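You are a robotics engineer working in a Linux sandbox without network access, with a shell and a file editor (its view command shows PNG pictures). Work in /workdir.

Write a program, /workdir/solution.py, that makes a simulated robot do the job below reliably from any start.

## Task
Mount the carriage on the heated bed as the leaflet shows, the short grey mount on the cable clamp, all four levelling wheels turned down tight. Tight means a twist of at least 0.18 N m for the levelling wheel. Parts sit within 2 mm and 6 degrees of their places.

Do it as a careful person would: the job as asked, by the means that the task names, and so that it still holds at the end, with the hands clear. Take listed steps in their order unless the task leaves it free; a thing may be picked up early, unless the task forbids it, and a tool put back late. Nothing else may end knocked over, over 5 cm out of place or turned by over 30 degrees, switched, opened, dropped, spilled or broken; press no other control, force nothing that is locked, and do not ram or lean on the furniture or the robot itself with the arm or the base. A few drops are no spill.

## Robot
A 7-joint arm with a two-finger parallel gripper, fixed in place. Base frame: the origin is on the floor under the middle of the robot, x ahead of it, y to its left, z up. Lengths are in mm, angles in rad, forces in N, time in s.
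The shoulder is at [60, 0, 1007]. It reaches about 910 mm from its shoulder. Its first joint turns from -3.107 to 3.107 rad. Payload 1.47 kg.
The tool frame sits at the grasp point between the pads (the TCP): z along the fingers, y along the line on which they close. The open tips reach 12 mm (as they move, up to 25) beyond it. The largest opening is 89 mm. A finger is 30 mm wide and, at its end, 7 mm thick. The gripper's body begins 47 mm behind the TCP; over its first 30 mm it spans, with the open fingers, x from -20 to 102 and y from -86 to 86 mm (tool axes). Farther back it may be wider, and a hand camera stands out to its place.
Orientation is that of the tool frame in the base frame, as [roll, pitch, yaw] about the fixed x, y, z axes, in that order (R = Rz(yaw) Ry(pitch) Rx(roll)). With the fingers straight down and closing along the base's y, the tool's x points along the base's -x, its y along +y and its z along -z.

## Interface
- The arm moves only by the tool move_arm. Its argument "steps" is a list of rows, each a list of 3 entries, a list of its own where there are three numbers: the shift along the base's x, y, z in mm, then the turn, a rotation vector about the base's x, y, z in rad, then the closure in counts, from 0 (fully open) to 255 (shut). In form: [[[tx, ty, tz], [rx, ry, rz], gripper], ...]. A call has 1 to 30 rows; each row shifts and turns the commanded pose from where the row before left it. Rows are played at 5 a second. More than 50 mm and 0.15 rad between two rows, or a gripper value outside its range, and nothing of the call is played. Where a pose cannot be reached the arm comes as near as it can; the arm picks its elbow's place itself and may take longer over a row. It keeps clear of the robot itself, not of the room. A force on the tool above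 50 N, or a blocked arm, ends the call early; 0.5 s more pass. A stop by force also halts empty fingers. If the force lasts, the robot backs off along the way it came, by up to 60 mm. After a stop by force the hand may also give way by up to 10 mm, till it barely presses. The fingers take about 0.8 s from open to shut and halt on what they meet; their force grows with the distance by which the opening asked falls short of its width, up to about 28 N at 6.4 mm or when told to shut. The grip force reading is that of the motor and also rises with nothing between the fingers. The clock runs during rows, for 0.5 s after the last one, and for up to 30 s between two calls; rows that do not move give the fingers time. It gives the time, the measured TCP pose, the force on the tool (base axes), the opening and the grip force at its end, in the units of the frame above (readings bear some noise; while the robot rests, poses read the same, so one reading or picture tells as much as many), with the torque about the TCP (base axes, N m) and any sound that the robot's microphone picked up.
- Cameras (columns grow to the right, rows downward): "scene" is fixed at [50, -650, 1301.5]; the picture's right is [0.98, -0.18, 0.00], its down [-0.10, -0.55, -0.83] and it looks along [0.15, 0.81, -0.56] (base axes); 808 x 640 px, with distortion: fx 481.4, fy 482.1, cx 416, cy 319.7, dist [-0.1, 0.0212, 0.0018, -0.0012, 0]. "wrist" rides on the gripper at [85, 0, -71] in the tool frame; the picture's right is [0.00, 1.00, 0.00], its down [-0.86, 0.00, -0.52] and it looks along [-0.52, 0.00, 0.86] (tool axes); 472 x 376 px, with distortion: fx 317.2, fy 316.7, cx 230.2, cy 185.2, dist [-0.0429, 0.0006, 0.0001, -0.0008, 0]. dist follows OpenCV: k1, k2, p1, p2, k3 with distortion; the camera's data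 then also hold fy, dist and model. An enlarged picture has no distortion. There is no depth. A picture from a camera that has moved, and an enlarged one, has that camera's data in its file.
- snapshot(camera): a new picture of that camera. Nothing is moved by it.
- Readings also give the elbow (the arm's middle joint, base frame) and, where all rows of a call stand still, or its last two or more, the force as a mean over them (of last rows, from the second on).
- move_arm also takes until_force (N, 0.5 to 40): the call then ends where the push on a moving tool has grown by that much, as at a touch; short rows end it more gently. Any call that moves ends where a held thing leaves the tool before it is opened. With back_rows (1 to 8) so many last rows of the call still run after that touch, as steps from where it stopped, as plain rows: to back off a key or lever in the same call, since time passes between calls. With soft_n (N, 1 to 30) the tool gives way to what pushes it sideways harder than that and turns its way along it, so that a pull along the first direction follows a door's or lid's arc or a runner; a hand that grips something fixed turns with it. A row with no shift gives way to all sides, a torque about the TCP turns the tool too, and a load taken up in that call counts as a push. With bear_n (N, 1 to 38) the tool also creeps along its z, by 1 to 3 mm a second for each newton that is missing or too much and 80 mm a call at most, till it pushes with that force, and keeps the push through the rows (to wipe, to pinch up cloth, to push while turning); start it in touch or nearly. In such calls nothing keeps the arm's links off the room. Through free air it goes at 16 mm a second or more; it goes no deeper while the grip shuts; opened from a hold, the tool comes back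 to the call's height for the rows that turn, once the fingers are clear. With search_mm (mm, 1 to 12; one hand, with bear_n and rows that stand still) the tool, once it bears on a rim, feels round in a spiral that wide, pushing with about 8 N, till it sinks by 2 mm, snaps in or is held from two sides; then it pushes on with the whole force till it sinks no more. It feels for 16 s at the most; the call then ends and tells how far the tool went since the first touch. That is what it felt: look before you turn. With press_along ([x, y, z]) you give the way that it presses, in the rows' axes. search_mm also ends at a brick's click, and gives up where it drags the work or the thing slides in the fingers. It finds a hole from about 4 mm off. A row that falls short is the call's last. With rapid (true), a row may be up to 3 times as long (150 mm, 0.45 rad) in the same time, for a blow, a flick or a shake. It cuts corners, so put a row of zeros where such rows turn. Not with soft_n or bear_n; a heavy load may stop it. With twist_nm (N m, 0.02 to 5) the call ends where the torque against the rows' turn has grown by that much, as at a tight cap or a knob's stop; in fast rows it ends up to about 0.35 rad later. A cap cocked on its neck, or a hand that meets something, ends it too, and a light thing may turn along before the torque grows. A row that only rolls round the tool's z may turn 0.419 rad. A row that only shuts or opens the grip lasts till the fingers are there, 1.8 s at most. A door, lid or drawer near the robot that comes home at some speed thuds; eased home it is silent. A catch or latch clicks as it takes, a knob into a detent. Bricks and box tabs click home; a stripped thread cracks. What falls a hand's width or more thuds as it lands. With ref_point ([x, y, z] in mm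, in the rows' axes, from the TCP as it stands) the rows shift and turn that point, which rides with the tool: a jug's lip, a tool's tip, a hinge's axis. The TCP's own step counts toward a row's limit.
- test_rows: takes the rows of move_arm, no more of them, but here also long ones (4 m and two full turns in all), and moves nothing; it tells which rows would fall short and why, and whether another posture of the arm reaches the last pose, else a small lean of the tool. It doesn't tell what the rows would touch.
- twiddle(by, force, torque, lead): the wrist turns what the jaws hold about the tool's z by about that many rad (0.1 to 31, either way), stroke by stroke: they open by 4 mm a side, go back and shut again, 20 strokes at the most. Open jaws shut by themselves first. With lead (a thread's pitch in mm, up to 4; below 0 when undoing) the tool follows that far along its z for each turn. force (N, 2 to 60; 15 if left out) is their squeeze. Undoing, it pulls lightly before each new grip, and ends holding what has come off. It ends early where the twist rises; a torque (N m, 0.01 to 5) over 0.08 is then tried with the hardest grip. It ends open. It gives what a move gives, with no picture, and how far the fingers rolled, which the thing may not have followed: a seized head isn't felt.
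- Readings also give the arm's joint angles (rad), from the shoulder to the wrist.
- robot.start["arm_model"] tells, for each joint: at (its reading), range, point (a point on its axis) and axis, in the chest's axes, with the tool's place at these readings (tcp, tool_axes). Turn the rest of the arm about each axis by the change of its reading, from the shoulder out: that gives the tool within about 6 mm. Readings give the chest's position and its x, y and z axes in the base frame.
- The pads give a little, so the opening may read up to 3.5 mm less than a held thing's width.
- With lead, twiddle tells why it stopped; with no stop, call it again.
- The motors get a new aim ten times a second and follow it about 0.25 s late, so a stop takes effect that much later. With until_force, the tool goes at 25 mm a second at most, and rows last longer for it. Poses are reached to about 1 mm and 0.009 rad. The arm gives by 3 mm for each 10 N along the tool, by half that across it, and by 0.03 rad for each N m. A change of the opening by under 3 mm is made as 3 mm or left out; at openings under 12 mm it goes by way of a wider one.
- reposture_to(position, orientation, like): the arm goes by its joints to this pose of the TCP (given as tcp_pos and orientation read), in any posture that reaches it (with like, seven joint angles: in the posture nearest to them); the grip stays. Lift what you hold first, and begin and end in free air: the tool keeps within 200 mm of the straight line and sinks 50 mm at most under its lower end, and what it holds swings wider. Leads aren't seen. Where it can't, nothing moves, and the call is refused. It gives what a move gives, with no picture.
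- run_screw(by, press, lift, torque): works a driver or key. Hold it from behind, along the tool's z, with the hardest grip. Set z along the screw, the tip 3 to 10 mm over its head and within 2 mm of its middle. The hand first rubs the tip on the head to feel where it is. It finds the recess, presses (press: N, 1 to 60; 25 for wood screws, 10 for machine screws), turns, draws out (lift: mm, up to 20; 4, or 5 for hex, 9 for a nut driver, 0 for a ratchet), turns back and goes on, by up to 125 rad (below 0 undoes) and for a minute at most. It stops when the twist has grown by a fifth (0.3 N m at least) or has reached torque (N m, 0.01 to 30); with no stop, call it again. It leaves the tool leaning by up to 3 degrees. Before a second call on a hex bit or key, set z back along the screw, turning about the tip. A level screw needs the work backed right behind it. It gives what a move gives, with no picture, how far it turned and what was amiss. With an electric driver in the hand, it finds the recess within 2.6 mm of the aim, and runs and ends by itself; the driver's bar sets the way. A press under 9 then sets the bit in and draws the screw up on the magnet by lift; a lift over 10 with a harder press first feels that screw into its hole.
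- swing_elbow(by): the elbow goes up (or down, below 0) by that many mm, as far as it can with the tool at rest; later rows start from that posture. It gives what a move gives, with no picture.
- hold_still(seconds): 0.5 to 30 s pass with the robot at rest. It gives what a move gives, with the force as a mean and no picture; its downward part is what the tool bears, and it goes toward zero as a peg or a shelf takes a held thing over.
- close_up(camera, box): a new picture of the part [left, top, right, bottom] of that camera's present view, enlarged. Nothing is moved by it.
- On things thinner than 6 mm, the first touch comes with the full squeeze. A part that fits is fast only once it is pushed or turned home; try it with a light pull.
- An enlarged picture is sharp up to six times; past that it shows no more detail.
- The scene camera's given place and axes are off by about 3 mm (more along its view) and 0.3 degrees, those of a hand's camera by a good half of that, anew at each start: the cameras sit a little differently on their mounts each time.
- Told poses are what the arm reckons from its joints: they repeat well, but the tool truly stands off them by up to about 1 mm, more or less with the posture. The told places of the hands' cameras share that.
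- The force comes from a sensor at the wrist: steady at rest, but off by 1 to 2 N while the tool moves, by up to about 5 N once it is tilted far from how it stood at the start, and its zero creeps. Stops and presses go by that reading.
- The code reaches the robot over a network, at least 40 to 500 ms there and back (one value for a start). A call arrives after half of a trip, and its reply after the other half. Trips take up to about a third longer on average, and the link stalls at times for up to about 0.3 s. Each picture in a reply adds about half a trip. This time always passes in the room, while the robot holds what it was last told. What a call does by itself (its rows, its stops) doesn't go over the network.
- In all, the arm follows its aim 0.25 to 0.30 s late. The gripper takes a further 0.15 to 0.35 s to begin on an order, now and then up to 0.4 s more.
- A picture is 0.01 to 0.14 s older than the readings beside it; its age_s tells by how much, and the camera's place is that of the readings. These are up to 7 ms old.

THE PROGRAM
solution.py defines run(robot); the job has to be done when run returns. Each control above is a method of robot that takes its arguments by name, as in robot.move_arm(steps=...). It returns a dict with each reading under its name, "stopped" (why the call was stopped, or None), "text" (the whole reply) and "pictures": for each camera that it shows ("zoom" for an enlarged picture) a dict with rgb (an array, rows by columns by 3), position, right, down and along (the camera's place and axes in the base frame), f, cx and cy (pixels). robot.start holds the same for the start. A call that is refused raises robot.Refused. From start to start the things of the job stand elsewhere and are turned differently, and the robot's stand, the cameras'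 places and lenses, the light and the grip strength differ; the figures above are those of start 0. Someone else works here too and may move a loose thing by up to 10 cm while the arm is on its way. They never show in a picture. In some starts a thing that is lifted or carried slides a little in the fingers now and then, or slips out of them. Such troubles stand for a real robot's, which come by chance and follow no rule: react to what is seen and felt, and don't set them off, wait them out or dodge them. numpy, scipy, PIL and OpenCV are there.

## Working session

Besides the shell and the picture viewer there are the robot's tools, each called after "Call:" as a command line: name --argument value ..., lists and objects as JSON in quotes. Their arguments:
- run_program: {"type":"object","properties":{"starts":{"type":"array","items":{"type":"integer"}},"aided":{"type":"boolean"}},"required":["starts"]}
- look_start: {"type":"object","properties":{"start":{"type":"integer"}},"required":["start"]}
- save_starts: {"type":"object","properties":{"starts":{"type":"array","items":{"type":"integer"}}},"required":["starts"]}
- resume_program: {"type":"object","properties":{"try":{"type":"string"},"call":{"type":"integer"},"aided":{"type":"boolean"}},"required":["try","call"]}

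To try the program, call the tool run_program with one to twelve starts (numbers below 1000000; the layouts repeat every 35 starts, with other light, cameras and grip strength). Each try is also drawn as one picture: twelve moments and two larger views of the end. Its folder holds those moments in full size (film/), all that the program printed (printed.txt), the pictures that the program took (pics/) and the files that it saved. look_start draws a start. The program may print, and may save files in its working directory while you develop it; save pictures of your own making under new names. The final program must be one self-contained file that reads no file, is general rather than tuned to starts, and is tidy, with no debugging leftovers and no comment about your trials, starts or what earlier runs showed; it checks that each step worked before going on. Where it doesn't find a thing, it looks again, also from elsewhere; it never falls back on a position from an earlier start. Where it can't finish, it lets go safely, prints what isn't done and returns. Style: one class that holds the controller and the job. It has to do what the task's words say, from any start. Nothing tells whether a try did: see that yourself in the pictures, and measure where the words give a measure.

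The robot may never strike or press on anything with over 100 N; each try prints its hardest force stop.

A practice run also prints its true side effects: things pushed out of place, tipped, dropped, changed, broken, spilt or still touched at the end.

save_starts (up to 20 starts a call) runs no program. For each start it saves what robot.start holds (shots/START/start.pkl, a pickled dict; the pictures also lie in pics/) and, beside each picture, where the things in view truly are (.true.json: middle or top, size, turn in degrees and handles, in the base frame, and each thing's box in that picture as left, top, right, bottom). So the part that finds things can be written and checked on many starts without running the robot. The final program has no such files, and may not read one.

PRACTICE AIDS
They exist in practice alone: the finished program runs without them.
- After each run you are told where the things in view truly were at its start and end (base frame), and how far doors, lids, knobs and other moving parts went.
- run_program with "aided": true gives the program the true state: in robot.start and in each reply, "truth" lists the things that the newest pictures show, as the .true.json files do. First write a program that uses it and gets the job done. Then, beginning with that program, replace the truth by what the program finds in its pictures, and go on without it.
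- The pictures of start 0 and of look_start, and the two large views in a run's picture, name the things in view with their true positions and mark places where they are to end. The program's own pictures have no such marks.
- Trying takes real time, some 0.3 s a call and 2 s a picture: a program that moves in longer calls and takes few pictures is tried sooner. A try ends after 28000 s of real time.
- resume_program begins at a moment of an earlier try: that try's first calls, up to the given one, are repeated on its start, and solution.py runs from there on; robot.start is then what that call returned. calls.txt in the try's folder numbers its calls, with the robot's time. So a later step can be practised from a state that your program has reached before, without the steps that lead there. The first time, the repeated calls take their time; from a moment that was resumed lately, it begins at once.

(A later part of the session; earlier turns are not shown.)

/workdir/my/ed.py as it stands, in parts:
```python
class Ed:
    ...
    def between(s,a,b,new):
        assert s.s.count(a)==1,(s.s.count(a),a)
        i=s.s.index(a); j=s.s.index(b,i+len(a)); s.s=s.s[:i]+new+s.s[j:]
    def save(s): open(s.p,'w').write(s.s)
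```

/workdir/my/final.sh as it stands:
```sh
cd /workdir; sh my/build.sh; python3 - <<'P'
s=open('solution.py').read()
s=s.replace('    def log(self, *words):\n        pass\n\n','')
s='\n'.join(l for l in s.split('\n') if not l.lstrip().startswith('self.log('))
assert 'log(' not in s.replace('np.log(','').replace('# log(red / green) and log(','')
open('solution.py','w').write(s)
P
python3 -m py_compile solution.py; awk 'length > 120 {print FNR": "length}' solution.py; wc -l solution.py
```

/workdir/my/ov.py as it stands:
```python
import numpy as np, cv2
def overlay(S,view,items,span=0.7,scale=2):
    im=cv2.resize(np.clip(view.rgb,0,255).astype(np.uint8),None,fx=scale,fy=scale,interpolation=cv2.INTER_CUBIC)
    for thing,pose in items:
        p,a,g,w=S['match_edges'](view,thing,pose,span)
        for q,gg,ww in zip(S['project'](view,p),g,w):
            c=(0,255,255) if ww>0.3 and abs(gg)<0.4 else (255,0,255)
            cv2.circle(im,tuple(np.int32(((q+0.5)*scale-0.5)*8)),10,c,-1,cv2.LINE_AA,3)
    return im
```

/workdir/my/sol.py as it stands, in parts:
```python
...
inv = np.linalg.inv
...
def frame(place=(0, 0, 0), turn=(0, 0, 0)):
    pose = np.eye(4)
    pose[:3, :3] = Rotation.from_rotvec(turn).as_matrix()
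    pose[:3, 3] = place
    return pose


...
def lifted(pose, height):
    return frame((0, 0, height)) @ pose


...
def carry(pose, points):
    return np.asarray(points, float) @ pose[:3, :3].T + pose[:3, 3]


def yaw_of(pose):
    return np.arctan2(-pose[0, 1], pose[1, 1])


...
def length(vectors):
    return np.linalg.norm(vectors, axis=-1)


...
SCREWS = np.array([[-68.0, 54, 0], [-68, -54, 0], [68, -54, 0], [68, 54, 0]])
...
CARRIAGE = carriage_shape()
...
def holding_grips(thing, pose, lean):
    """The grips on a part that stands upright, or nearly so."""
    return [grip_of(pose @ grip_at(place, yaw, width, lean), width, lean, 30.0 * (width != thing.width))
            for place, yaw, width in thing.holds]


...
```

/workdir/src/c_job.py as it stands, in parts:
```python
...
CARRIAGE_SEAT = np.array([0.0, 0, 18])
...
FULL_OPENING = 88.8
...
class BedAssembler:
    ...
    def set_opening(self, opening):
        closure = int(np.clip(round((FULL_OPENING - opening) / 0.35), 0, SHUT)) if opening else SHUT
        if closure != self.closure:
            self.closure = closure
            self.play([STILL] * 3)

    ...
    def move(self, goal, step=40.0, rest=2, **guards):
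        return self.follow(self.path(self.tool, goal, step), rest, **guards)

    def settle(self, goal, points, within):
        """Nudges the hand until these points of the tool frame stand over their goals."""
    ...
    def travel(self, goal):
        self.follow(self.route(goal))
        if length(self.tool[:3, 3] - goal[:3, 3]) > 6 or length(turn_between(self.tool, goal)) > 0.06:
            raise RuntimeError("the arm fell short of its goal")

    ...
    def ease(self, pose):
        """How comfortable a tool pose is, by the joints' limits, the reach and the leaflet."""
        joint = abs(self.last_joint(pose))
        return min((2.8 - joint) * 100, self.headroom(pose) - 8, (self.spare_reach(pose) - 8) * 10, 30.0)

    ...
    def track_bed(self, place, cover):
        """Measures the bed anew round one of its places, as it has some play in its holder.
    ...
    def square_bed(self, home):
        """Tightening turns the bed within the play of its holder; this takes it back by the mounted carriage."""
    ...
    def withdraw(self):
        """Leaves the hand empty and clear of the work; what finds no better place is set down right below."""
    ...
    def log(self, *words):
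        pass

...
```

Call:
run_program --starts '[53,54,55]'

```text
start 53: the program ran to its end; ended at 1117 s after 606 calls; force stops 0; side effects: none; picture: runs/028_start53/film.png
truly, at the start (base frame, mm): cable clamp middle [444.0, 177.0, 746.0], turned 25.0 degrees; short bed mount middle [307.0, 351.0, 747.0], turned -4.0 degrees; tall bed mount middle [388.0, 327.0, 749.0], turned 95.0 degrees; tall bed mount middle [449.0, 524.0, 749.0], turned -138.0 degrees; tall bed mount middle [678.0, 367.0, 749.0], turned -114.0 degrees; bed carriage middle [710.0, 115.0, 751.0], turned -52.0 degrees; levelling wheel middle [565.0, 443.0, 746.0], turned 59.0 degrees; levelling wheel middle [343.0, 436.0, 746.0], turned 46.0 degrees; levelling wheel middle [334.0, 289.0, 746.0], turned -127.0 degrees; levelling wheel middle [477.0, 426.0, 746.0], turned -93.0 degrees; heated bed middle [552.0, 269.0, 766.0], turned -45.0 degrees
truly, at the end (base frame, mm): cable clamp middle [555.0, 340.0, 760.0], turned -46.0 degrees; tall bed mount middle [561.0, 181.0, 763.0], turned 72.0 degrees; tall bed mount middle [638.0, 258.0, 763.0], turned -166.0 degrees; tall bed mount middle [465.0, 277.0, 763.0], turned -67.0 degrees; bed carriage middle [552.0, 268.0, 783.0], turned -45.0 degrees; levelling wheel middle [542.0, 354.0, 781.0], turned 30.0 degrees; levelling wheel middle [465.0, 277.0, 781.0], turned 48.0 degrees; levelling wheel middle [562.0, 181.0, 781.0], turned -175.0 degrees; levelling wheel middle [638.0, 258.0, 781.0], turned -105.0 degrees; heated bed middle [552.0, 268.0, 766.0], turned -45.0 degrees
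.6 #502 settled [ 0.17  0.06 10.91]
 914.7 #503 lowered [-0.49  0.41  5.21] [-0.1, -0.7, -0.2] True
 925.1 #506 thread 2.49 depth 3.59 [-1.1, 1.5, 2.7] [0.13, 0.09, 0.02]
 931.4 #509 wheel [-0.16 -0.11  4.36] 0.0 0.85 [ 0.01  0.8   0.55  1.46 -0.46  1.01 -2.26]
 945.2 #515 wheel [0.08 0.14 3.74] 0.0 0.85 [ 0.    0.8   0.56  1.48 -0.47  1.   -2.24]
 959.2 #520 wheel [-0.09  0.18  3.08] 0.0 0.87 [ 0.02  0.79  0.53  1.48 -0.44  0.99 -2.16]
 972.3 #525 wheel [-0.24 -0.12  2.54] 0.0 0.86 [ 0.    0.8   0.56  1.48 -0.47  1.   -2.24]
 985.3 #530 wheel [0.41 0.3  2.16] 0.0 0.85 [ 0.02  0.8   0.54  1.46 -0.45  1.   -2.25]
 999.1 #535 wheel [-0.32 -0.11  1.33] 0.0 0.85 [ 0.01  0.81  0.56  1.46 -0.46  1.01 -2.25]
1012.8 #540 wheel [-0.03 -0.08  0.81] 0.0 0.85 [ 0.    0.81  0.57  1.47 -0.48  1.   -2.24]
   # 542 move_arm ['stopped in row 11: the torque grew by the amount asked; the commanded pose is now the measured one']
1040.8 #558 not yet tight [0.13 0.22 0.12 0.32 0.23 0.16 0.14 0.39 0.23 0.14 0.11 0.3  0.24 0.16 0.04 0.28]
1046.9 #561 wheel [-0.11  0.12  0.33] 0.0 0.87 [-0.01  0.81  0.58  1.47 -0.48  1.   -2.23]
1055.0 #566 TIGHT [0.13 0.22 0.12 0.32 0.23 0.16 0.14 0.39 0.23 0.14 0.11 0.3  0.24 0.16 0.04 0.28 0.18 0.07 0.29 0.29]
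1058.3 #569 track [0.26 0.16 0.  ] -47.28 0.99
1058.3 #570 height levelling wheel [-0.8  -0.03  1.77] [ 0.   -0.    0.21] 0.83 1.0
The carriage is mounted and all four wheels are tight.
1065.3 #573 track [-0.24 -0.12 -0.01] -47.31 0.76
1065.3 #573 square [[ 2.9   0.47 -0.04]
 [ 0.    3.49 -0.04]
 [-3.8  -0.16 -0.04]
 [-0.9  -3.18 -0.04]] -2.22
1076.5 #580 held 81.9 [-2.3, -0.7, 0.6] [0.09, 0.14, -0.07] [[ 0.17  0.19  3.01]
 [-0.13  0.5   3.23]
 [-0.51  0.12  3.15]
 [-0.21 -0.19  2.93]]
1080.6 #583 track [-0.24 -0.71 -0.01] -44.76 0.81
1080.6 #583 square [[-0.72 -0.76 -0.01]
 [-0.3  -1.19 -0.01]
 [ 0.24 -0.65 -0.01]
 [-0.19 -0.23 -0.01]] 0.32
1090.6 #589 held 81.9 [-0.4, -2.3, 0.7] [0.17, 0.47, 0.12] [[-0.49 -0.23  2.75]
 [-0.37 -0.35  2.97]
 [-0.21 -0.2   3.19]
 [-0.33 -0.07  2.97]]
1094.7 #592 track [-0.05  1.43 -0.  ] -45.06 0.74
1094.7 #592 square [[-0.09  1.43 -0.  ]
 [-0.05  1.39 -0.  ]
 [-0.01  1.44 -0.  ]
 [-0.05  1.47 -0.  ]] 0.03
1106.5 #600 held 81.9 [-0.7, 0.8, 0.8] [0.16, -0.43, -0.02] [[-0.09 -0.05  3.47]
 [ 0.23 -0.36  3.04]
 [ 0.62  0.03  3.26]
 [ 0.31  0.34  3.69]]
1110.6 #603 track [-0.04 -0.66 -0.01] -44.95 0.75
1110.6 #603 squared [[-0.23 -0.69 -0.01]
 [-0.06 -0.86 -0.01]
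 [ 0.16 -0.64 -0.01]
 [-0.01 -0.47 -0.01]] 0.13

start 54: the program ran to its end; ended at 1101 s after 630 calls; force stops 0; side effects: none; picture: runs/028_start54/film.png
truly, at the start (base frame, mm): cable clamp middle [418.0, 216.0, 746.0], turned 80.0 degrees; short bed mount middle [361.0, 464.0, 747.0], turned 171.0 degrees; tall bed mount middle [478.0, 233.0, 749.0], turned -26.0 degrees; tall bed mount middle [550.0, 456.0, 749.0], turned -32.0 degrees; tall bed mount middle [285.0, 373.0, 749.0], turned 169.0 degrees; bed carriage middle [733.0, 154.0, 751.0], turned -138.0 degrees; levelling wheel middle [464.0, 442.0, 746.0], turned 73.0 degrees; levelling wheel middle [407.0, 314.0, 746.0], turned 32.0 degrees; levelling wheel middle [611.0, 588.0, 746.0], turned -45.0 degrees; levelling wheel middle [359.0, 373.0, 746.0], turned 58.0 degrees; heated bed middle [587.0, 304.0, 766.0], turned -45.0 degrees
truly, at the end (base frame, mm): cable clamp middle [590.0, 377.0, 760.0], turned -45.0 degrees; tall bed mount middle [500.0, 314.0, 763.0], turned -36.0 degrees; tall bed mount middle [596.0, 218.0, 763.0], turned 129.0 degrees; bed carriage middle [587.0, 304.0, 783.0], turned 135.0 degrees; levelling wheel middle [597.0, 218.0, 781.0], turned 85.0 degrees; levelling wheel middle [673.0, 294.0, 781.0], turned 117.0 degrees; levelling wheel middle [500.0, 314.0, 781.0], turned 41.0 degrees; levelling wheel middle [577.0, 390.0, 781.0], turned 73.0 degrees; heated bed middle [587.0, 304.0, 766.0], turned -45.0 degrees
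l [0.17 0.63 2.03] [-0.   -0.    0.07] 0.85 1.0
 898.5 #522 measure levelling wheel [406.67 314.45 740.26] lean 0.0 q 0.91 share 1.0 score 0.63
 904.6 #525 again [0.22 0.04 0.09] 0.77 headroom 233.36 lean 0.0 38.0 cost 0.0 room 9.9 15.56
 910.6 #529 gripped 38.0 short -0.29
 910.6 #530 in hand [-0.48  0.21 27.03] 0.87
 916.1 #532 grasp 38.0 moved 0.04 0.89
 916.1 #533 track [-0.79 -0.75 -0.  ] -47.14 0.99
 916.1 #533 screw [0.4  0.15 0.  ] 0.8
 918.6 #534 settled [-0.16  0.03 10.78]
 920.7 #535 lowered [0.39 0.33 4.98] [-1.1, -0.8, 0.4] True
 931.0 #538 thread 2.5 depth 3.72 [-0.5, -2.0, 3.3] [0.12, -0.14, 0.04]
 936.5 #541 wheel [-0.01  0.66  4.62] 0.0 0.86 [ 0.18  0.95  0.44  1.15 -0.39  1.12 -2.32]
 949.8 #547 wheel [0.3  0.01 4.18] 0.0 0.87 [ 0.19  0.95  0.43  1.14 -0.38  1.12 -2.32]
 962.8 #553 wheel [-0.2   0.28  3.24] 0.0 0.88 [ 0.2   0.95  0.41  1.14 -0.37  1.13 -2.33]
 976.0 #559 wheel [ 0.13 -0.22  2.78] 0.0 0.88 [ 0.19  0.96  0.43  1.13 -0.39  1.13 -2.32]
 990.8 #565 wheel [0.21 0.34 2.02] 0.0 0.87 [ 0.2   0.95  0.41  1.14 -0.38  1.12 -2.32]
1002.7 #570 wheel [-0.03 -0.05  1.26] 0.0 0.86 [ 0.19  0.96  0.44  1.14 -0.4   1.12 -2.31]
1016.9 #575 wheel [-0.13  0.07  0.76] 0.0 0.86 [ 0.19  0.96  0.43  1.14 -0.39  1.12 -2.32]
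   # 577 move_arm ['stopped in row 10: the torque grew by the amount asked; the commanded pose is now the measured one']
1045.3 #594 not yet tight [0.12 0.24 0.16 0.1  0.26 0.25 0.19 0.13 0.2  0.28 0.22 0.15 0.16 0.28 0.23 0.15 0.13]
1051.0 #597 wheel [-0.23 -0.93  0.52] 0.0 0.88 [ 0.18  0.96  0.45  1.15 -0.4   1.12 -2.28]
1071.7 #611 TIGHT [0.12 0.24 0.16 0.1  0.26 0.25 0.19 0.13 0.2  0.28 0.22 0.15 0.16 0.28 0.23 0.15 0.13 0.21 0.07 0.16 0.27 0.2  0.12 0.25 0.19 0.17 0.13 0.23 0.34]
1075.4 #614 track [ 0.04  0.4  -0.  ] -47.22 0.97
1075.4 #615 height levelling wheel [0.19 0.55 0.8 ] [-0.    0.    0.31] 0.91 1.0
The carriage is mounted and all four wheels are tight.
1081.1 #618 track [ 0.72 -1.22 -0.  ] -47.13 0.74
1081.1 #618 square [[ 3.37 -0.42 -0.02]
 [ 0.57  2.5  -0.02]
 [-3.11 -1.04 -0.02]
 [-0.3  -3.96 -0.02]] -2.15
1090.7 #624 held 82.1 [0.1, 0.4, 0.1] [-0.33, -0.71, 0.04] [[ 0.5   0.2   3.18]
 [ 0.22  0.48  2.96]
 [-0.14  0.13  3.18]
 [ 0.14 -0.16  3.4 ]]
1094.6 #627 track [-0.12 -0.16 -0.01] -44.82 0.77
1094.6 #627 square [[-0.37 -0.18 -0.01]
 [-0.14 -0.41 -0.01]
 [ 0.14 -0.13 -0.01]
 [-0.09  0.1  -0.01]] 0.17
1094.6 #627 squared [[-0.37 -0.18 -0.01]
 [-0.14 -0.41 -0.01]
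 [ 0.14 -0.13 -0.01]
 [-0.09  0.1  -0.01]] 0.17

start 55: the program ran to its end; ended at 980 s after 608 calls; force stops 0; side effects: none; picture: runs/028_start55/film.png
truly, at the start (base frame, mm): cable clamp middle [651.0, 41.0, 746.0], turned 94.0 degrees; short bed mount middle [372.0, 245.0, 747.0], turned -68.0 degrees; tall bed mount middle [384.0, 458.0, 749.0], turned -8.0 degrees; tall bed mount middle [398.0, 520.0, 749.0], turned -118.0 degrees; tall bed mount middle [314.0, 490.0, 749.0], turned -154.0 degrees; bed carriage middle [768.0, 264.0, 751.0], turned -23.0 degrees; levelling wheel middle [448.0, 193.0, 746.0], turned 65.0 degrees; levelling wheel middle [463.0, 540.0, 746.0], turned 125.0 degrees; levelling wheel middle [508.0, 674.0, 746.0], turned -51.0 degrees; levelling wheel middle [387.0, 369.0, 746.0], turned -65.0 degrees; heated bed middle [552.0, 339.0, 766.0], turned -45.0 degrees; folded teal t-shirt middle [829.0, -23.0, 771.0], turned -44.0 degrees
truly, at the end (base frame, mm): cable clamp middle [555.0, 413.0, 760.0], turned -45.0 degrees; tall bed mount middle [465.0, 350.0, 763.0], turned -136.0 degrees; tall bed mount middle [562.0, 254.0, 763.0], turned 168.0 degrees; bed carriage middle [552.0, 340.0, 783.0], turned -45.0 degrees; levelling wheel middle [562.0, 254.0, 781.0], turned 5.0 degrees; levelling wheel middle [638.0, 330.0, 781.0], turned 122.0 degrees; levelling wheel middle [465.0, 350.0, 781.0], turned 32.0 degrees; levelling wheel middle [541.0, 426.0, 781.0], turned -90.0 degrees; heated bed middle [551.0, 340.0, 766.0], turned -45.0 degrees
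 800.1 #501 screw [0.13 0.08 0.  ] 0.91
 803.1 #503 settled [-0.26 -0.12 10.67]
 805.1 #504 lowered [0.23 0.3  4.87] [0.1, 0.3, 0.0] True
 814.8 #507 thread 2.48 depth 3.73 [2.7, 1.3, 2.3] [-0.03, 0.1, 0.0]
 820.8 #510 wheel [0.08 0.06 4.8 ] 0.0 0.84 [ 0.2   0.9   0.48  1.26 -0.42  1.08 -2.21]
 832.8 #516 wheel [0.28 0.08 4.12] 0.0 0.86 [ 0.2   0.9   0.49  1.26 -0.43  1.08 -2.21]
 845.6 #521 wheel [-0.27 -0.19  3.45] 0.0 0.83 [ 0.21  0.9   0.46  1.26 -0.41  1.08 -2.22]
 856.8 #526 wheel [0.18 0.03 2.84] 0.0 0.85 [ 0.21  0.9   0.48  1.25 -0.42  1.09 -2.22]
 867.7 #531 wheel [-0.13  0.    2.11] 0.0 0.86 [ 0.2   0.9   0.49  1.26 -0.43  1.08 -2.21]
 880.2 #537 wheel [0.06 0.08 1.51] 0.0 0.83 [ 0.22  0.9   0.46  1.25 -0.41  1.08 -2.22]
 891.8 #542 wheel [0.04 0.01 0.99] 0.0 0.85 [ 0.21  0.91  0.47  1.25 -0.42  1.08 -2.22]
   # 544 move_arm ['stopped in row 11: the torque grew by the amount asked; the commanded pose is now the measured one']
 910.0 #555 not yet tight [0.09 0.13 0.16 0.14 0.14 0.18 0.26 0.3  0.26 0.23 0.08]
 915.5 #558 wheel [ 0.15 -0.09  0.26] 0.0 0.85 [ 0.18  0.91  0.52  1.26 -0.46  1.09 -2.25]
 928.4 #568 TIGHT [0.09 0.13 0.16 0.14 0.14 0.18 0.26 0.3  0.26 0.23 0.08 0.24 0.1  0.27 0.31 0.28 0.11 0.2  0.33 0.2 ]
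 931.1 #571 track [-0.36  0.09 -0.  ] -47.2 0.99
 931.1 #572 height levelling wheel [-0.16  0.19  0.2 ] [0.  0.  0.1] 0.9 1.0
The carriage is mounted and all four wheels are tight.
 937.0 #575 track [-0.11 -0.06 -0.01] -47.12 0.86
 937.0 #575 square [[ 2.99  0.38 -0.03]
 [ 0.16  3.31 -0.03]
 [-3.53 -0.25 -0.03]
 [-0.71 -3.18 -0.03]] -2.16
 947.2 #583 held 82.1 [0.2, 0.2, -0.8] [0.15, -0.39, -0.19] [[-0.48  0.18  2.9 ]
 [-0.41  0.11  3.34]
 [-0.33  0.19  3.25]
 [-0.4   0.26  2.82]]
 950.8 #586 track [-0.38  0.64 -0.01] -44.69 0.83
 950.8 #586 square [[-0.79  0.59 -0.01]
 [-0.43  0.23 -0.01]
 [ 0.02  0.68 -0.01]
 [-0.34  1.04 -0.01]] 0.27
 958.7 #592 held 82.1 [-0.1, -0.4, -0.7] [0.45, 0.01, 0.01] [[ 0.17 -0.26  2.27]
 [ 0.06 -0.14  2.06]
 [-0.09 -0.28  2.27]
 [ 0.03 -0.4   2.49]]
 962.3 #595 track [ 0.23 -0.64 -0.01] -45.09 0.85
 962.3 #595 square [[ 0.43 -0.61 -0.01]
 [ 0.26 -0.44 -0.01]
 [ 0.04 -0.66 -0.01]
 [ 0.21 -0.84 -0.01]] -0.13
 971.0 #602 held 82.1 [-2.3, -1.5, 0.3] [0.05, -0.46, -0.07] [[-0.44 -0.18  2.79]
 [-0.19 -0.43  3.11]
 [ 0.11 -0.12  3.33]
 [-0.13  0.13  3.01]]
 974.5 #605 track [-0.11  0.09 -0.01] -44.71 0.85
 974.5 #605 squared [[-0.48  0.04 -0.01]
 [-0.15 -0.29 -0.01]
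 [ 0.27  0.13 -0.01]
 [-0.07  0.46 -0.01]] 0.25
```

```bash
cd /workdir; printf 'def run(robot):\n    robot.hold_still(seconds=0.5)\n' > solution.py; sed -n '570,575p' runs/028_start55/calls.txt | cut -c1-150
```

```text
570 931.1 s move_arm
571 931.2 s close_up
572 931.3 s close_up
573 934.0 s move_arm
574 937.0 s move_arm
575 937.0 s close_up
```

Call:
resume_program --try "028_start55" --call 572

```text
start 55: the program ran to its end; ended at 932 s after 1 calls; force stops 0; side effects: none; picture: runs/029_start55/film.png
truly, at the start (base frame, mm): cable clamp middle [651.0, 41.0, 746.0], turned 94.0 degrees; short bed mount middle [372.0, 245.0, 747.0], turned -68.0 degrees; tall bed mount middle [384.0, 458.0, 749.0], turned -8.0 degrees; tall bed mount middle [398.0, 520.0, 749.0], turned -118.0 degrees; tall bed mount middle [314.0, 490.0, 749.0], turned -154.0 degrees; bed carriage middle [768.0, 264.0, 751.0], turned -23.0 degrees; levelling wheel middle [448.0, 193.0, 746.0], turned 65.0 degrees; levelling wheel middle [463.0, 540.0, 746.0], turned 125.0 degrees; levelling wheel middle [508.0, 674.0, 746.0], turned -51.0 degrees; levelling wheel middle [387.0, 369.0, 746.0], turned -65.0 degrees; heated bed middle [552.0, 339.0, 766.0], turned -45.0 degrees; folded teal t-shirt middle [829.0, -23.0, 771.0], turned -44.0 degrees
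truly, at the end (base frame, mm): tall bed mount middle [559.0, 253.0, 763.0], turned 165.0 degrees; bed carriage middle [552.0, 339.0, 783.0], turned -47.0 degrees; levelling wheel middle [558.0, 253.0, 781.0], turned 3.0 degrees; levelling wheel middle [637.0, 326.0, 781.0], turned 120.0 degrees; levelling wheel middle [466.0, 353.0, 781.0], turned 30.0 degrees; levelling wheel middle [545.0, 426.0, 781.0], turned -92.0 degrees; heated bed middle [552.0, 339.0, 766.0], turned -47.0 degrees; leaflet middle [740.0, 635.0, 873.0], turned -46.0 degrees; folded teal t-shirt middle [832.0, -14.0, 750.0], turned -46.0 degrees; folded teal t-shirt middle [829.0, -23.0, 771.0], turned -44.0 degrees; blue t-shirt middle [1022.0, 155.0, 765.0], its own corners (two of the hem, then the upper outer ends) [[962.0, 94.0, 742.0], [1044.0, 130.0, 754.0], [936.0, 210.0, 741.0], [1063.0, 92.0, 741.0]], the middle of its top edge [1007.0, 264.0, 743.0], 19% lying open
```

```bash
cd /workdir/my; python3 - <<'E'
from ed import Ed
e=Ed('c_job.py')
e.between('    def square_bed(self, home):\n','    def withdraw(self):\n','''    def square_bed(self, home):
        """Tightening turns the bed within the play of its holder; this takes it back by the mounted carriage."""
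        grips = holding_grips(CARRIAGE, self.bed @ frame(CARRIAGE_SEAT + (0, 0, 3)), 0.0)
        hold = inv(self.bed) @ max(grips, key=lambda grip: self.ease(grip.goal) - 10 * grip.cost).goal
        screws = carry(inv(hold), SCREWS)
        self.set_opening(FULL_OPENING)
        for within in (1.0, 1.2, 1.4, 1.8):
            self.travel(lifted(self.bed @ hold, 72))
            self.track_bed(CARRIAGE_SEAT, (CARRIAGE, self.bed @ frame(CARRIAGE_SEAT)))
            self.log("square", float(length(carry(self.bed, SCREWS) - carry(home, SCREWS)).max()), float(yaw_of(self.bed) - yaw_of(home)) * 57.3)
            if length(carry(self.bed, SCREWS) - carry(home, SCREWS)).max() < within:
                return
            self.move(lifted(self.bed @ hold, 22), rest=0)
            self.settle(lifted(self.bed @ hold, 22), screws, 0.7)
            if self.move(lifted(self.tool, -22), 4, 0, until_force=4):
                raise RuntimeError("the fingers met something on their way to the mounted carriage")
            self.set_opening(0)
            self.settle(home @ hold, screws, 0.4)
            self.set_opening(FULL_OPENING)
            self.bed = home
        raise RuntimeError("the bed does not stay square in its holder")

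''')
e.save()
E
cd /workdir; sh my/final.sh; cp solution.py my/sol.py; cp solution.py my/final_v1.py; grep -n "^\s*#\|  # " solution.py | cut -c1-140
```

```text
1678 solution.py
17:# ---------------------------------------------------------------- poses
87:# ---------------------------------------------------------------- shapes
219:    lines += 3 * (ring(0, 0, 13, 3.3) + ring(0, 0, 0, 3.0))  # the bore counts thrice: it tells which side is up
294:# ---------------------------------------------------------------- pictures
296:# log(red / green) and log(green / blue), counted from those of the bench's wood
402:# ---------------------------------------------------------------- edge fitting
508:# ---------------------------------------------------------------- finding things
671:# ---------------------------------------------------------------- grips
759:# ---------------------------------------------------------------- the robot and its job
764:TIGHT = 0.18            # N m
765:STARTED = 4.5           # the height over its seat of a wheel whose thread has just taken
766:SEATED = 3.8            # the greatest height, as one picture measures it, of a part that is down on its seat
767:SURE = 0.76             # the merit of a fit that needs no second look
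768:CRAMPED = -7.0          # the least ease of a pose that the arm still goes to
772:BENCH_HEIGHT = 750.0    # that of any workbench, roughly; it only serves to lay the first pictures flat
773:STROKE_END = 2.5        # the angle of the last joint at which a stroke ends
775:FLAT = (4, 4, 0.3, 1e-4, 1e-4, 0.15)       # how far a fit may shift and turn a part that lies flat
778:LOOKOUT = 290.0         # the height over the bed from which the bench is looked over
798:        self.placed = []        # mounted parts, with their poses on the bed
799:        self.sighted = []       # places where loose parts seem to lie, the likeliest first
805:    # ------------------------------------------------------------ arm
996:    # ------------------------------------------------------------ looking
1262:    # ------------------------------------------------------------ handling
1481:    # ------------------------------------------------------------ wheels
1570:    # ------------------------------------------------------------ the job
```

Call:
run_program --starts '[23,24,25,26,27,28,29,30,31,32,33,34]'

```text
start 23: the program ran to its end; ended at 988 s after 592 calls; force stops 0; side effects: none; picture: runs/030_start23/film.png
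truly, at the start (base frame, mm): cable clamp middle [530.0, 186.0, 746.0], turned 133.0 degrees; short bed mount middle [400.0, 649.0, 747.0], turned -112.0 degrees; tall bed mount middle [465.0, 629.0, 749.0], turned -81.0 degrees; tall bed mount middle [382.0, 284.0, 749.0], turned -178.0 degrees; tall bed mount middle [303.0, 449.0, 749.0], turned 148.0 degrees; bed carriage middle [676.0, 203.0, 751.0], turned 39.0 degrees; levelling wheel middle [255.0, 474.0, 746.0], turned 12.0 degrees; levelling wheel middle [427.0, 495.0, 746.0], turned 62.0 degrees; levelling wheel middle [305.0, 354.0, 746.0], turned -18.0 degrees; levelling wheel middle [450.0, 190.0, 746.0], turned -137.0 degrees; heated bed middle [516.0, 375.0, 766.0], turned -45.0 degrees
truly, at the end (base frame, mm): cable clamp middle [520.0, 447.0, 760.0], turned -44.0 degrees; tall bed mount middle [603.0, 364.0, 763.0], turned -159.0 degrees; tall bed mount middle [527.0, 288.0, 763.0], turned 174.0 degrees; tall bed mount middle [431.0, 385.0, 763.0], turned 132.0 degrees; bed carriage middle [517.0, 375.0, 783.0], turned 135.0 degrees; levelling wheel middle [604.0, 364.0, 781.0], turned -41.0 degrees; levelling wheel middle [431.0, 384.0, 781.0], turned 79.0 degrees; levelling wheel middle [527.0, 288.0, 781.0], turned -91.0 degrees; levelling wheel middle [507.0, 461.0, 781.0], turned -72.0 degrees; heated bed middle [517.0, 374.0, 766.0], turned -45.0 degrees
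The carriage is mounted and all four wheels are tight.

start 24: the program ran to its end; ended at 965 s after 540 calls; force stops 0; side effects: none; picture: runs/030_start24/film.png
truly, at the start (base frame, mm): cable clamp middle [534.0, 441.0, 746.0], turned -103.0 degrees; short bed mount middle [278.0, 213.0, 747.0], turned 100.0 degrees; tall bed mount middle [278.0, 520.0, 749.0], turned 135.0 degrees; tall bed mount middle [194.0, 383.0, 749.0], turned -144.0 degrees; tall bed mount middle [348.0, 439.0, 749.0], turned -116.0 degrees; bed carriage middle [619.0, 219.0, 751.0], turned 46.0 degrees; levelling wheel middle [449.0, 144.0, 746.0], turned -144.0 degrees; levelling wheel middle [153.0, 422.0, 746.0], turned 70.0 degrees; levelling wheel middle [476.0, 496.0, 746.0], turned 125.0 degrees; levelling wheel middle [343.0, 577.0, 746.0], turned 24.0 degrees; folded teal t-shirt middle [688.0, -23.0, 771.0], turned -44.0 degrees; folded teal t-shirt middle [691.0, -14.0, 750.0], turned -46.0 degrees; heated bed middle [410.0, 339.0, 766.0], turned -45.0 degrees
truly, at the end (base frame, mm): cable clamp middle [414.0, 413.0, 760.0], turned -45.0 degrees; tall bed mount middle [421.0, 254.0, 763.0], turned -179.0 degrees; tall bed mount middle [324.0, 349.0, 763.0], turned -119.0 degrees; bed carriage middle [411.0, 339.0, 783.0], turned -45.0 degrees; levelling wheel middle [324.0, 349.0, 781.0], turned -133.0 degrees; levelling wheel middle [497.0, 330.0, 781.0], turned 22.0 degrees; levelling wheel middle [421.0, 253.0, 781.0], turned 31.0 degrees; levelling wheel middle [401.0, 426.0, 781.0], turned 17.0 degrees; heated bed middle [411.0, 339.0, 766.0], turned -45.0 degrees; leaflet middle [586.0, 610.0, 873.0], turned -45.0 degrees
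The carriage is mounted and all four wheels are tight.

start 25: the program ran to its end; ended at 1103 s after 597 calls; force stops 0; side effects: none; picture: runs/030_start25/film.png
truly, at the start (base frame, mm): cable clamp middle [412.0, 55.0, 746.0], turned -142.0 degrees; short bed mount middle [603.0, 303.0, 747.0], turned 113.0 degrees; tall bed mount middle [749.0, 213.0, 749.0], turned -9.0 degrees; tall bed mount middle [440.0, 385.0, 749.0], turned 95.0 degrees; tall bed mount middle [710.0, 294.0, 749.0], turned -166.0 degrees; bed carriage middle [509.0, -66.0, 751.0], turned 177.0 degrees; levelling wheel middle [403.0, 333.0, 746.0], turned -36.0 degrees; levelling wheel middle [507.0, 310.0, 746.0], turned 135.0 degrees; levelling wheel middle [416.0, 132.0, 746.0], turned -131.0 degrees; levelling wheel middle [668.0, 438.0, 746.0], turned -162.0 degrees; heated bed middle [580.0, 150.0, 766.0], turned -90.0 degrees
truly, at the end (base frame, mm): cable clamp middle [634.0, 199.0, 760.0], turned -89.0 degrees; tall bed mount middle [525.0, 217.0, 763.0], turned -32.0 degrees; tall bed mount middle [633.0, 82.0, 763.0], turned 62.0 degrees; tall bed mount middle [526.0, 82.0, 763.0], turned 178.0 degrees; bed carriage middle [580.0, 150.0, 783.0], turned 90.0 degrees; levelling wheel middle [634.0, 82.0, 781.0], turned -87.0 degrees; levelling wheel middle [526.0, 82.0, 781.0], turned 108.0 degrees; levelling wheel middle [526.0, 218.0, 781.0], turned -90.0 degrees; levelling wheel middle [634.0, 218.0, 781.0], turned -117.0 degrees; heated bed middle [580.0, 150.0, 766.0], turned -90.0 degrees
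Trying again: the fingers missed the levelling wheel
The carriage is mounted and all four wheels are tight.

start 26: the program ran to its end; ended at 964 s after 597 calls; force stops 0; side effects: none; picture: runs/030_start26/film.png
truly, at the start (base frame, mm): cable clamp middle [633.0, -150.0, 746.0], turned 51.0 degrees; short bed mount middle [607.0, 189.0, 747.0], turned 127.0 degrees; tall bed mount middle [312.0, -98.0, 749.0], turned -79.0 degrees; tall bed mount middle [330.0, -26.0, 749.0], turned -151.0 degrees; tall bed mount middle [411.0, 98.0, 749.0], turned 7.0 degrees; bed carriage middle [421.0, -297.0, 751.0], turned -15.0 degrees; levelling wheel middle [542.0, 158.0, 746.0], turned -66.0 degrees; levelling wheel middle [433.0, 150.0, 746.0], turned -141.0 degrees; levelling wheel middle [346.0, 124.0, 746.0], turned -96.0 degrees; levelling wheel middle [595.0, 61.0, 746.0], turned 58.0 degrees; memory stick middle [496.0, 435.0, 763.0], turned -90.0 degrees; stepper driver middle [444.0, 437.0, 757.0], turned -90.0 degrees; relay middle [496.0, 472.0, 760.0], turned -90.0 degrees; stepper driver middle [444.0, 471.0, 757.0], turned -90.0 degrees; stepper driver middle [444.0, 505.0, 757.0], turned -90.0 degrees; blue fuse middle [496.0, 505.0, 755.0], turned -90.0 degrees
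truly, at the end (base frame, mm): cable clamp middle [534.0, -50.0, 760.0], turned -90.0 degrees; tall bed mount middle [535.0, -168.0, 763.0], turned -74.0 degrees; tall bed mount middle [426.0, -168.0, 763.0], turned -169.0 degrees; tall bed mount middle [426.0, -32.0, 763.0], turned -17.0 degrees; bed carriage middle [481.0, -99.0, 783.0], turned 90.0 degrees; levelling wheel middle [534.0, -32.0, 781.0], turned -58.0 degrees; levelling wheel middle [426.0, -168.0, 781.0], turned 129.0 degrees; levelling wheel middle [426.0, -32.0, 781.0], turned -73.0 degrees; levelling wheel middle [534.0, -168.0, 781.0], turned 27.0 degrees; heated bed middle [480.0, -100.0, 766.0], turned -90.0 degrees; leaflet middle [806.0, -14.0, 873.0], turned -97.0 degrees
The carriage is mounted and all four wheels are tight.

start 27: the program ran to its end; ended at 937 s after 564 calls; force stops 0; side effects: none; picture: runs/030_start27/film.png
truly, at the start (base frame, mm): cable clamp middle [305.0, -119.0, 746.0], turned -120.0 degrees; short bed mount middle [516.0, 95.0, 747.0], turned 9.0 degrees; tall bed mount middle [595.0, 26.0, 749.0], turned 91.0 degrees; tall bed mount middle [439.0, 174.0, 749.0], turned 123.0 degrees; tall bed mount middle [609.0, -109.0, 749.0], turned 144.0 degrees; bed carriage middle [485.0, -318.0, 751.0], turned -24.0 degrees; levelling wheel middle [505.0, 154.0, 746.0], turned 47.0 degrees; levelling wheel middle [609.0, -181.0, 746.0], turned 158.0 degrees; levelling wheel middle [347.0, 57.0, 746.0], turned 62.0 degrees; levelling wheel middle [569.0, 158.0, 746.0], turned -87.0 degrees; heated bed middle [480.0, -100.0, 766.0], turned -90.0 degrees
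truly, at the end (base frame, mm): cable clamp middle [535.0, -50.0, 760.0], turned -90.0 degrees; short bed mount middle [534.0, -31.0, 764.0], turned -8.0 degrees; tall bed mount middle [426.0, -31.0, 763.0], turned 93.0 degrees; tall bed mount middle [427.0, -167.0, 763.0], turned 131.0 degrees; bed carriage middle [481.0, -99.0, 783.0], turned -90.0 degrees; levelling wheel middle [427.0, -167.0, 781.0], turned -34.0 degrees; levelling wheel middle [426.0, -31.0, 781.0], turned -123.0 degrees; levelling wheel middle [535.0, -167.0, 781.0], turned 20.0 degrees; levelling wheel middle [534.0, -31.0, 781.0], turned -79.0 degrees; heated bed middle [481.0, -99.0, 766.0], turned -90.0 degrees; leaflet middle [823.0, -153.0, 873.0], turned -87.0 degrees
Trying again: the tall mount is no longer where it was
The carriage is mounted and all four wheels are tight.

start 28: the program ran to its end; ended at 1044 s after 535 calls; force stops 0; side effects: none; picture: runs/030_start28/film.png
truly, at the start (base frame, mm): cable clamp middle [564.0, 41.0, 746.0], turned 106.0 degrees; short bed mount middle [601.0, 338.0, 747.0], turned -25.0 degrees; tall bed mount middle [421.0, 384.0, 749.0], turned 19.0 degrees; tall bed mount middle [662.0, 323.0, 749.0], turned 14.0 degrees; tall bed mount middle [460.0, 548.0, 749.0], turned 176.0 degrees; bed carriage middle [678.0, 119.0, 751.0], turned -42.0 degrees; levelling wheel middle [539.0, 443.0, 746.0], turned 55.0 degrees; levelling wheel middle [354.0, 205.0, 746.0], turned -102.0 degrees; levelling wheel middle [383.0, 109.0, 746.0], turned 113.0 degrees; levelling wheel middle [282.0, 286.0, 746.0], turned 58.0 degrees; heated bed middle [516.0, 233.0, 766.0], turned -45.0 degrees; leaflet middle [689.0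, 514.0, 873.0], turned -48.0 degrees
truly, at the end (base frame, mm): cable clamp middle [521.0, 307.0, 760.0], turned -45.0 degrees; tall bed mount middle [527.0, 147.0, 763.0], turned -9.0 degrees; tall bed mount middle [431.0, 244.0, 763.0], turned 25.0 degrees; tall bed mount middle [603.0, 224.0, 763.0], turned 141.0 degrees; bed carriage middle [517.0, 234.0, 783.0], turned -45.0 degrees; levelling wheel middle [431.0, 244.0, 781.0], turned -4.0 degrees; levelling wheel middle [527.0, 148.0, 781.0], turned -70.0 degrees; levelling wheel middle [507.0, 320.0, 781.0], turned 141.0 degrees; levelling wheel middle [603.0, 224.0, 781.0], turned 36.0 degrees; heated bed middle [517.0, 234.0, 766.0], turned -45.0 degrees; leaflet middle [689.0, 514.0, 873.0], turned -48.0 degrees
The carriage is mounted and all four wheels are tight.

start 29: the program ran to its end; ended at 1076 s after 641 calls; force stops 0; side effects: none; picture: runs/030_start29/film.png
truly, at the start (base frame, mm): cable clamp middle [496.0, 66.0, 746.0], turned 104.0 degrees; short bed mount middle [296.0, 403.0, 747.0], turned 96.0 degrees; tall bed mount middle [529.0, 466.0, 749.0], turned -95.0 degrees; tall bed mount middle [475.0, 487.0, 749.0], turned 111.0 degrees; tall bed mount middle [287.0, 286.0, 749.0], turned -151.0 degrees; bed carriage middle [648.0, 216.0, 751.0], turned 175.0 degrees; levelling wheel middle [471.0, 140.0, 746.0], turned -1.0 degrees; levelling wheel middle [391.0, 451.0, 746.0], turned 54.0 degrees; levelling wheel middle [237.0, 387.0, 746.0], turned 151.0 degrees; levelling wheel middle [331.0, 147.0, 746.0], turned 48.0 degrees; heated bed middle [445.0, 304.0, 766.0], turned -45.0 degrees
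truly, at the end (base frame, mm): cable clamp middle [450.0, 377.0, 760.0], turned -45.0 degrees; tall bed mount middle [360.0, 314.0, 763.0], turned -96.0 degrees; tall bed mount middle [457.0, 217.0, 763.0], turned -175.0 degrees; bed carriage middle [447.0, 305.0, 783.0], turned -45.0 degrees; levelling wheel middle [360.0, 314.0, 781.0], turned 50.0 degrees; levelling wheel middle [533.0, 294.0, 781.0], turned -148.0 degrees; levelling wheel middle [457.0, 218.0, 781.0], turned 157.0 degrees; levelling wheel middle [437.0, 390.0, 781.0], turned 110.0 degrees; heated bed middle [447.0, 304.0, 766.0], turned -45.0 degrees
The carriage is mounted and all four wheels are tight.

start 30: the program ran to its end; ended at 1330 s after 687 calls; force stops 0; side effects: none; picture: runs/030_start30/film.png
truly, at the start (base frame, mm): cable clamp middle [479.0, 102.0, 746.0], turned -93.0 degrees; short bed mount middle [654.0, 394.0, 747.0], turned 11.0 degrees; tall bed mount middle [576.0, 427.0, 749.0], turned -113.0 degrees; tall bed mount middle [418.0, 502.0, 749.0], turned 86.0 degrees; tall bed mount middle [363.0, 497.0, 749.0], turned -99.0 degrees; bed carriage middle [633.0, 206.0, 751.0], turned 43.0 degrees; levelling wheel middle [257.0, 316.0, 746.0], turned 110.0 degrees; levelling wheel middle [425.0, 654.0, 746.0], turned -57.0 degrees; levelling wheel middle [405.0, 197.0, 746.0], turned 41.0 degrees; levelling wheel middle [380.0, 568.0, 746.0], turned -71.0 degrees; heated bed middle [481.0, 339.0, 766.0], turned -45.0 degrees
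truly, at the end (base frame, mm): cable clamp middle [484.0, 412.0, 760.0], turned -45.0 degrees; tall bed mount middle [491.0, 253.0, 763.0], turned -124.0 degrees; tall bed mount middle [567.0, 329.0, 763.0], turned 63.0 degrees; tall bed mount middle [394.0, 349.0, 763.0], turned -113.0 degrees; bed carriage middle [480.0, 339.0, 783.0], turned 135.0 degrees; levelling wheel middle [490.0, 253.0, 781.0], turned 21.0 degrees; levelling wheel middle [471.0, 425.0, 781.0], turned -21.0 degrees; levelling wheel middle [394.0, 349.0, 781.0], turned 79.0 degrees; levelling wheel middle [567.0, 329.0, 781.0], turned 99.0 degrees; heated bed middle [481.0, 339.0, 766.0], turned -45.0 degrees
Trying again: the levelling wheel slipped out of the fingers
Trying again: stopped in row 1: the held thing left the tool; the commanded pose is now the measured one
The carriage is mounted and all four wheels are tight.

start 31: the program ran to its end; ended at 1076 s after 579 calls; force stops 0; side effects: none; picture: runs/030_start31/film.png
truly, at the start (base frame, mm): cable clamp middle [487.0, 52.0, 746.0], turned 66.0 degrees; short bed mount middle [667.0, 287.0, 747.0], turned 72.0 degrees; tall bed mount middle [387.0, 615.0, 749.0], turned -2.0 degrees; tall bed mount middle [569.0, 364.0, 749.0], turned -16.0 degrees; tall bed mount middle [431.0, 509.0, 749.0], turned -114.0 degrees; bed carriage middle [588.0, 159.0, 751.0], turned 81.0 degrees; levelling wheel middle [487.0, 640.0, 746.0], turned -52.0 degrees; levelling wheel middle [384.0, 452.0, 746.0], turned -6.0 degrees; levelling wheel middle [355.0, 190.0, 746.0], turned 23.0 degrees; levelling wheel middle [215.0, 392.0, 746.0], turned 79.0 degrees; heated bed middle [445.0, 304.0, 766.0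], turned -45.0 degrees; stepper driver middle [40.0, 658.0, 757.0], turned -45.0 degrees; memory stick middle [78.0, 694.0, 763.0], turned -45.0 degrees; stepper driver middle [16.0, 682.0, 757.0], turned -45.0 degrees; relay middle [52.0, 720.0, 760.0], turned -45.0 degrees
truly, at the end (base frame, mm): cable clamp middle [449.0, 377.0, 760.0], turned -45.0 degrees; tall bed mount middle [532.0, 293.0, 763.0], turned -29.0 degrees; tall bed mount middle [456.0, 217.0, 763.0], turned -32.0 degrees; tall bed mount middle [359.0, 314.0, 763.0], turned -116.0 degrees; bed carriage middle [446.0, 304.0, 783.0], turned 135.0 degrees; levelling wheel middle [436.0, 390.0, 781.0], turned -4.0 degrees; levelling wheel middle [532.0, 294.0, 781.0], turned -55.0 degrees; levelling wheel middle [455.0, 217.0, 781.0], turned 45.0 degrees; levelling wheel middle [359.0, 314.0, 781.0], turned 46.0 degrees; heated bed middle [445.0, 304.0, 766.0], turned -45.0 degrees; leaflet middle [720.0, 478.0, 873.0], turned -54.0 degrees
Trying again: the levelling wheel slipped out of the fingers
The carriage is mounted and all four wheels are tight.

start 32: the program ran to its end; ended at 1087 s after 620 calls; force stops 0; side effects: none; picture: runs/030_start32/film.png
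truly, at the start (base frame, mm): cable clamp middle [496.0, 38.0, 746.0], turned 76.0 degrees; short bed mount middle [256.0, 340.0, 747.0], turned 29.0 degrees; tall bed mount middle [405.0, 465.0, 749.0], turned 41.0 degrees; tall bed mount middle [273.0, 288.0, 749.0], turned -153.0 degrees; tall bed mount middle [228.0, 237.0, 749.0], turned -3.0 degrees; bed carriage middle [645.0, 128.0, 751.0], turned 141.0 degrees; levelling wheel middle [387.0, 171.0, 746.0], turned -131.0 degrees; levelling wheel middle [433.0, 81.0, 746.0], turned -138.0 degrees; levelling wheel middle [316.0, 375.0, 746.0], turned -98.0 degrees; levelling wheel middle [613.0, 365.0, 746.0], turned -42.0 degrees; heated bed middle [481.0, 269.0, 766.0], turned -45.0 degrees; folded teal t-shirt middle [758.0, -94.0, 771.0], turned -44.0 degrees
truly, at the end (base frame, mm): cable clamp middle [483.0, 342.0, 760.0], turned -45.0 degrees; tall bed mount middle [394.0, 279.0, 763.0], turned 22.0 degrees; tall bed mount middle [491.0, 183.0, 763.0], turned -178.0 degrees; bed carriage middle [480.0, 268.0, 783.0], turned 135.0 degrees; levelling wheel middle [567.0, 259.0, 781.0], turned -75.0 degrees; levelling wheel middle [491.0, 183.0, 781.0], turned -128.0 degrees; levelling wheel middle [470.0, 355.0, 781.0], turned -72.0 degrees; levelling wheel middle [394.0, 279.0, 781.0], turned -164.0 degrees; heated bed middle [481.0, 269.0, 766.0], turned -45.0 degrees; leaflet middle [734.0, 486.0, 873.0], turned -50.0 degrees
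Trying again: the cable clamp is no longer where it was
The carriage is mounted and all four wheels are tight.

start 33: the program ran to its end; ended at 1115 s after 596 calls; force stops 0; side effects: none; picture: runs/030_start33/film.png
truly, at the start (base frame, mm): cable clamp middle [306.0, 504.0, 746.0], turned 63.0 degrees; short bed mount middle [317.0, 424.0, 747.0], turned 113.0 degrees; tall bed mount middle [298.0, 359.0, 749.0], turned -155.0 degrees; tall bed mount middle [433.0, 630.0, 749.0], turned -137.0 degrees; tall bed mount middle [222.0, 390.0, 749.0], turned 77.0 degrees; bed carriage middle [607.0, 165.0, 751.0], turned -20.0 degrees; levelling wheel middle [488.0, 558.0, 746.0], turned -94.0 degrees; levelling wheel middle [397.0, 504.0, 746.0], turned 135.0 degrees; levelling wheel middle [380.0, 302.0, 746.0], turned 27.0 degrees; levelling wheel middle [244.0, 457.0, 746.0], turned -34.0 degrees; heated bed middle [516.0, 375.0, 766.0], turned -45.0 degrees
truly, at the end (base frame, mm): cable clamp middle [519.0, 448.0, 760.0], turned -45.0 degrees; tall bed mount middle [526.0, 289.0, 763.0], turned 179.0 degrees; tall bed mount middle [602.0, 365.0, 763.0], turned -125.0 degrees; tall bed mount middle [429.0, 385.0, 763.0], turned 54.0 degrees; bed carriage middle [516.0, 375.0, 783.0], turned -45.0 degrees; levelling wheel middle [430.0, 385.0, 781.0], turned -106.0 degrees; levelling wheel middle [602.0, 365.0, 781.0], turned 108.0 degrees; levelling wheel middle [526.0, 289.0, 781.0], turned 5.0 degrees; levelling wheel middle [506.0, 461.0, 781.0], turned -23.0 degrees; heated bed middle [516.0, 375.0, 766.0], turned -45.0 degrees
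Trying again: the levelling wheel slipped out of the fingers
The carriage is mounted and all four wheels are tight.

start 34: the program ran to its end; ended at 1202 s after 636 calls; force stops 0; side effects: none; picture: runs/030_start34/film.png
truly, at the start (base frame, mm): cable clamp middle [712.0, 227.0, 746.0], turned 34.0 degrees; short bed mount middle [387.0, 339.0, 747.0], turned -129.0 degrees; tall bed mount middle [440.0, 336.0, 749.0], turned -1.0 degrees; tall bed mount middle [415.0, 383.0, 749.0], turned -116.0 degrees; tall bed mount middle [412.0, 524.0, 749.0], turned 159.0 degrees; bed carriage middle [837.0, 326.0, 751.0], turned -44.0 degrees; levelling wheel middle [349.0, 422.0, 746.0], turned 68.0 degrees; levelling wheel middle [583.0, 149.0, 746.0], turned -48.0 degrees; levelling wheel middle [474.0, 232.0, 746.0], turned 29.0 degrees; levelling wheel middle [490.0, 573.0, 746.0], turned 163.0 degrees
truly, at the end (base frame, mm): cable clamp middle [591.0, 448.0, 760.0], turned -45.0 degrees; tall bed mount middle [673.0, 365.0, 763.0], turned 114.0 degrees; tall bed mount middle [598.0, 288.0, 763.0], turned -130.0 degrees; tall bed mount middle [501.0, 385.0, 763.0], turned 143.0 degrees; bed carriage middle [587.0, 375.0, 783.0], turned -45.0 degrees; levelling wheel middle [674.0, 365.0, 781.0], turned 85.0 degrees; levelling wheel middle [501.0, 384.0, 781.0], turned -12.0 degrees; levelling wheel middle [577.0, 461.0, 781.0], turned 78.0 degrees; levelling wheel middle [598.0, 288.0, 781.0], turned 177.0 degrees; heated bed middle [588.0, 375.0, 766.0], turned -45.0 degrees
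The carriage is mounted and all four wheels are tight.
```

```bash
cd /workdir; ls runs/030_start30 runs/030_start30/film; ls runs/030_start30/pics | head -5; ls runs/030_start30/pics | wc -l; head -5 runs/030_start30/calls.txt; cat runs/030_start30/printed.txt; sed -n 1,60p my/rl.py; cat my/replay.py | head -60
```

```text
runs/030_start30:
calls.txt
film
film.png
pics
printed.txt
solution.py

runs/030_start30/film:
00_0s.png
01_43s.png
02_89s.png
03_132s.png
04_201s.png
05_330s.png
06_454s.png
07_700s.png
08_822s.png
09_962s.png
10_1188s.png
11_1330s.png
000_scene.json
000_scene.png
000_wrist.json
000_wrist.png
005_wrist.json
354
1 2.4 s move_arm
2 4.7 s reposture_to
3 6.0 s move_arm
4 6.2 s snapshot
5 7.0 s close_up
Trying again: the levelling wheel slipped out of the fingers
Trying again: stopped in row 1: the held thing left the tool; the commanded pose is now the measured one
The carriage is mounted and all four wheels are tight.
import sys,pickle,glob; sys.path.insert(0,'/workdir/my')
import sol as S, numpy as np, cv2
from ov import overlay; from showlog import sheet
np.set_printoptions(precision=2,suppress=True,linewidth=200)
class Run:
    def __init__(s,name):
        s.dir=glob.glob(f'/workdir/runs/{name}*')[0]
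        s.start,s.calls=pickle.load(open(s.dir+'/calls.pkl','rb')); s.job=pickle.load(open(s.dir+'/job.pkl','rb'))
    def state(s,n):
        while s.calls[n-1][0] in('close_up','snapshot') or isinstance(s.calls[n-1][2],str): n-=1
        return s.calls[n-1][2]
    def tool(s,n):
        r=s.state(n); return S.frame(r['tcp_pos'],S.Rotation.from_euler('xyz',r['orientation']).as_rotvec())
    def view(s,n,screens=()):
        (c,p),=s.calls[n-1][2]['pictures'].items(); p=dict(p)
        p['rgb']=s.rgb(n)
        v=S.view_of(p,[(S.finger_shape(s.state(n)['opening']),s.tool(n))]+list(screens)); v.eye=s.tool(n)@s.job['camera']@s.job.get('mount',np.eye(4)); return v
    def rgb(s,n):
        files=sorted((f for f in glob.glob(s.dir+'/pics/*.png') if '/000_' not in f),key=lambda f:int(f.split('/')[-1].split('_')[0]))
        ns=s.pics(); files=files[len(files)-len(ns):]
        return cv2.imread(files[ns.index(n)])[...,::-1]
    def pics(s): return [i+1 for i,c in enumerate(s.calls) if c[0] in('close_up','snapshot') and not isinstance(c[2],str)]
from rl import *
import copy
class Stop(BaseException): pass
class Fake:
    class Refused(Exception): pass
    def __init__(s,r,last): s.r=r; s.start=r.start; s.n=0; s.last=last
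    def __getattr__(s,name):
        def call(**kw):
            if s.n>=s.last: raise Stop
            nm,k,q=s.r.calls[s.n]; s.n+=1
            assert nm==name,(s.n,nm,name)
            if isinstance(q,str): raise s.Refused(q)
            q=copy.deepcopy(q)
            if name in('close_up','snapshot'):
                for p in q['pictures'].values(): p['rgb']=s.r.rgb(s.n)
            return q
        return call
def replay(name,last,quiet=True):
    r=Run(name); f=Fake(r,last); job=S.BedAssembler(f)
    if not quiet: job.log=lambda *w:print(f.n,*w)
    try: job.run()
    except Stop: pass
    return r,job
```

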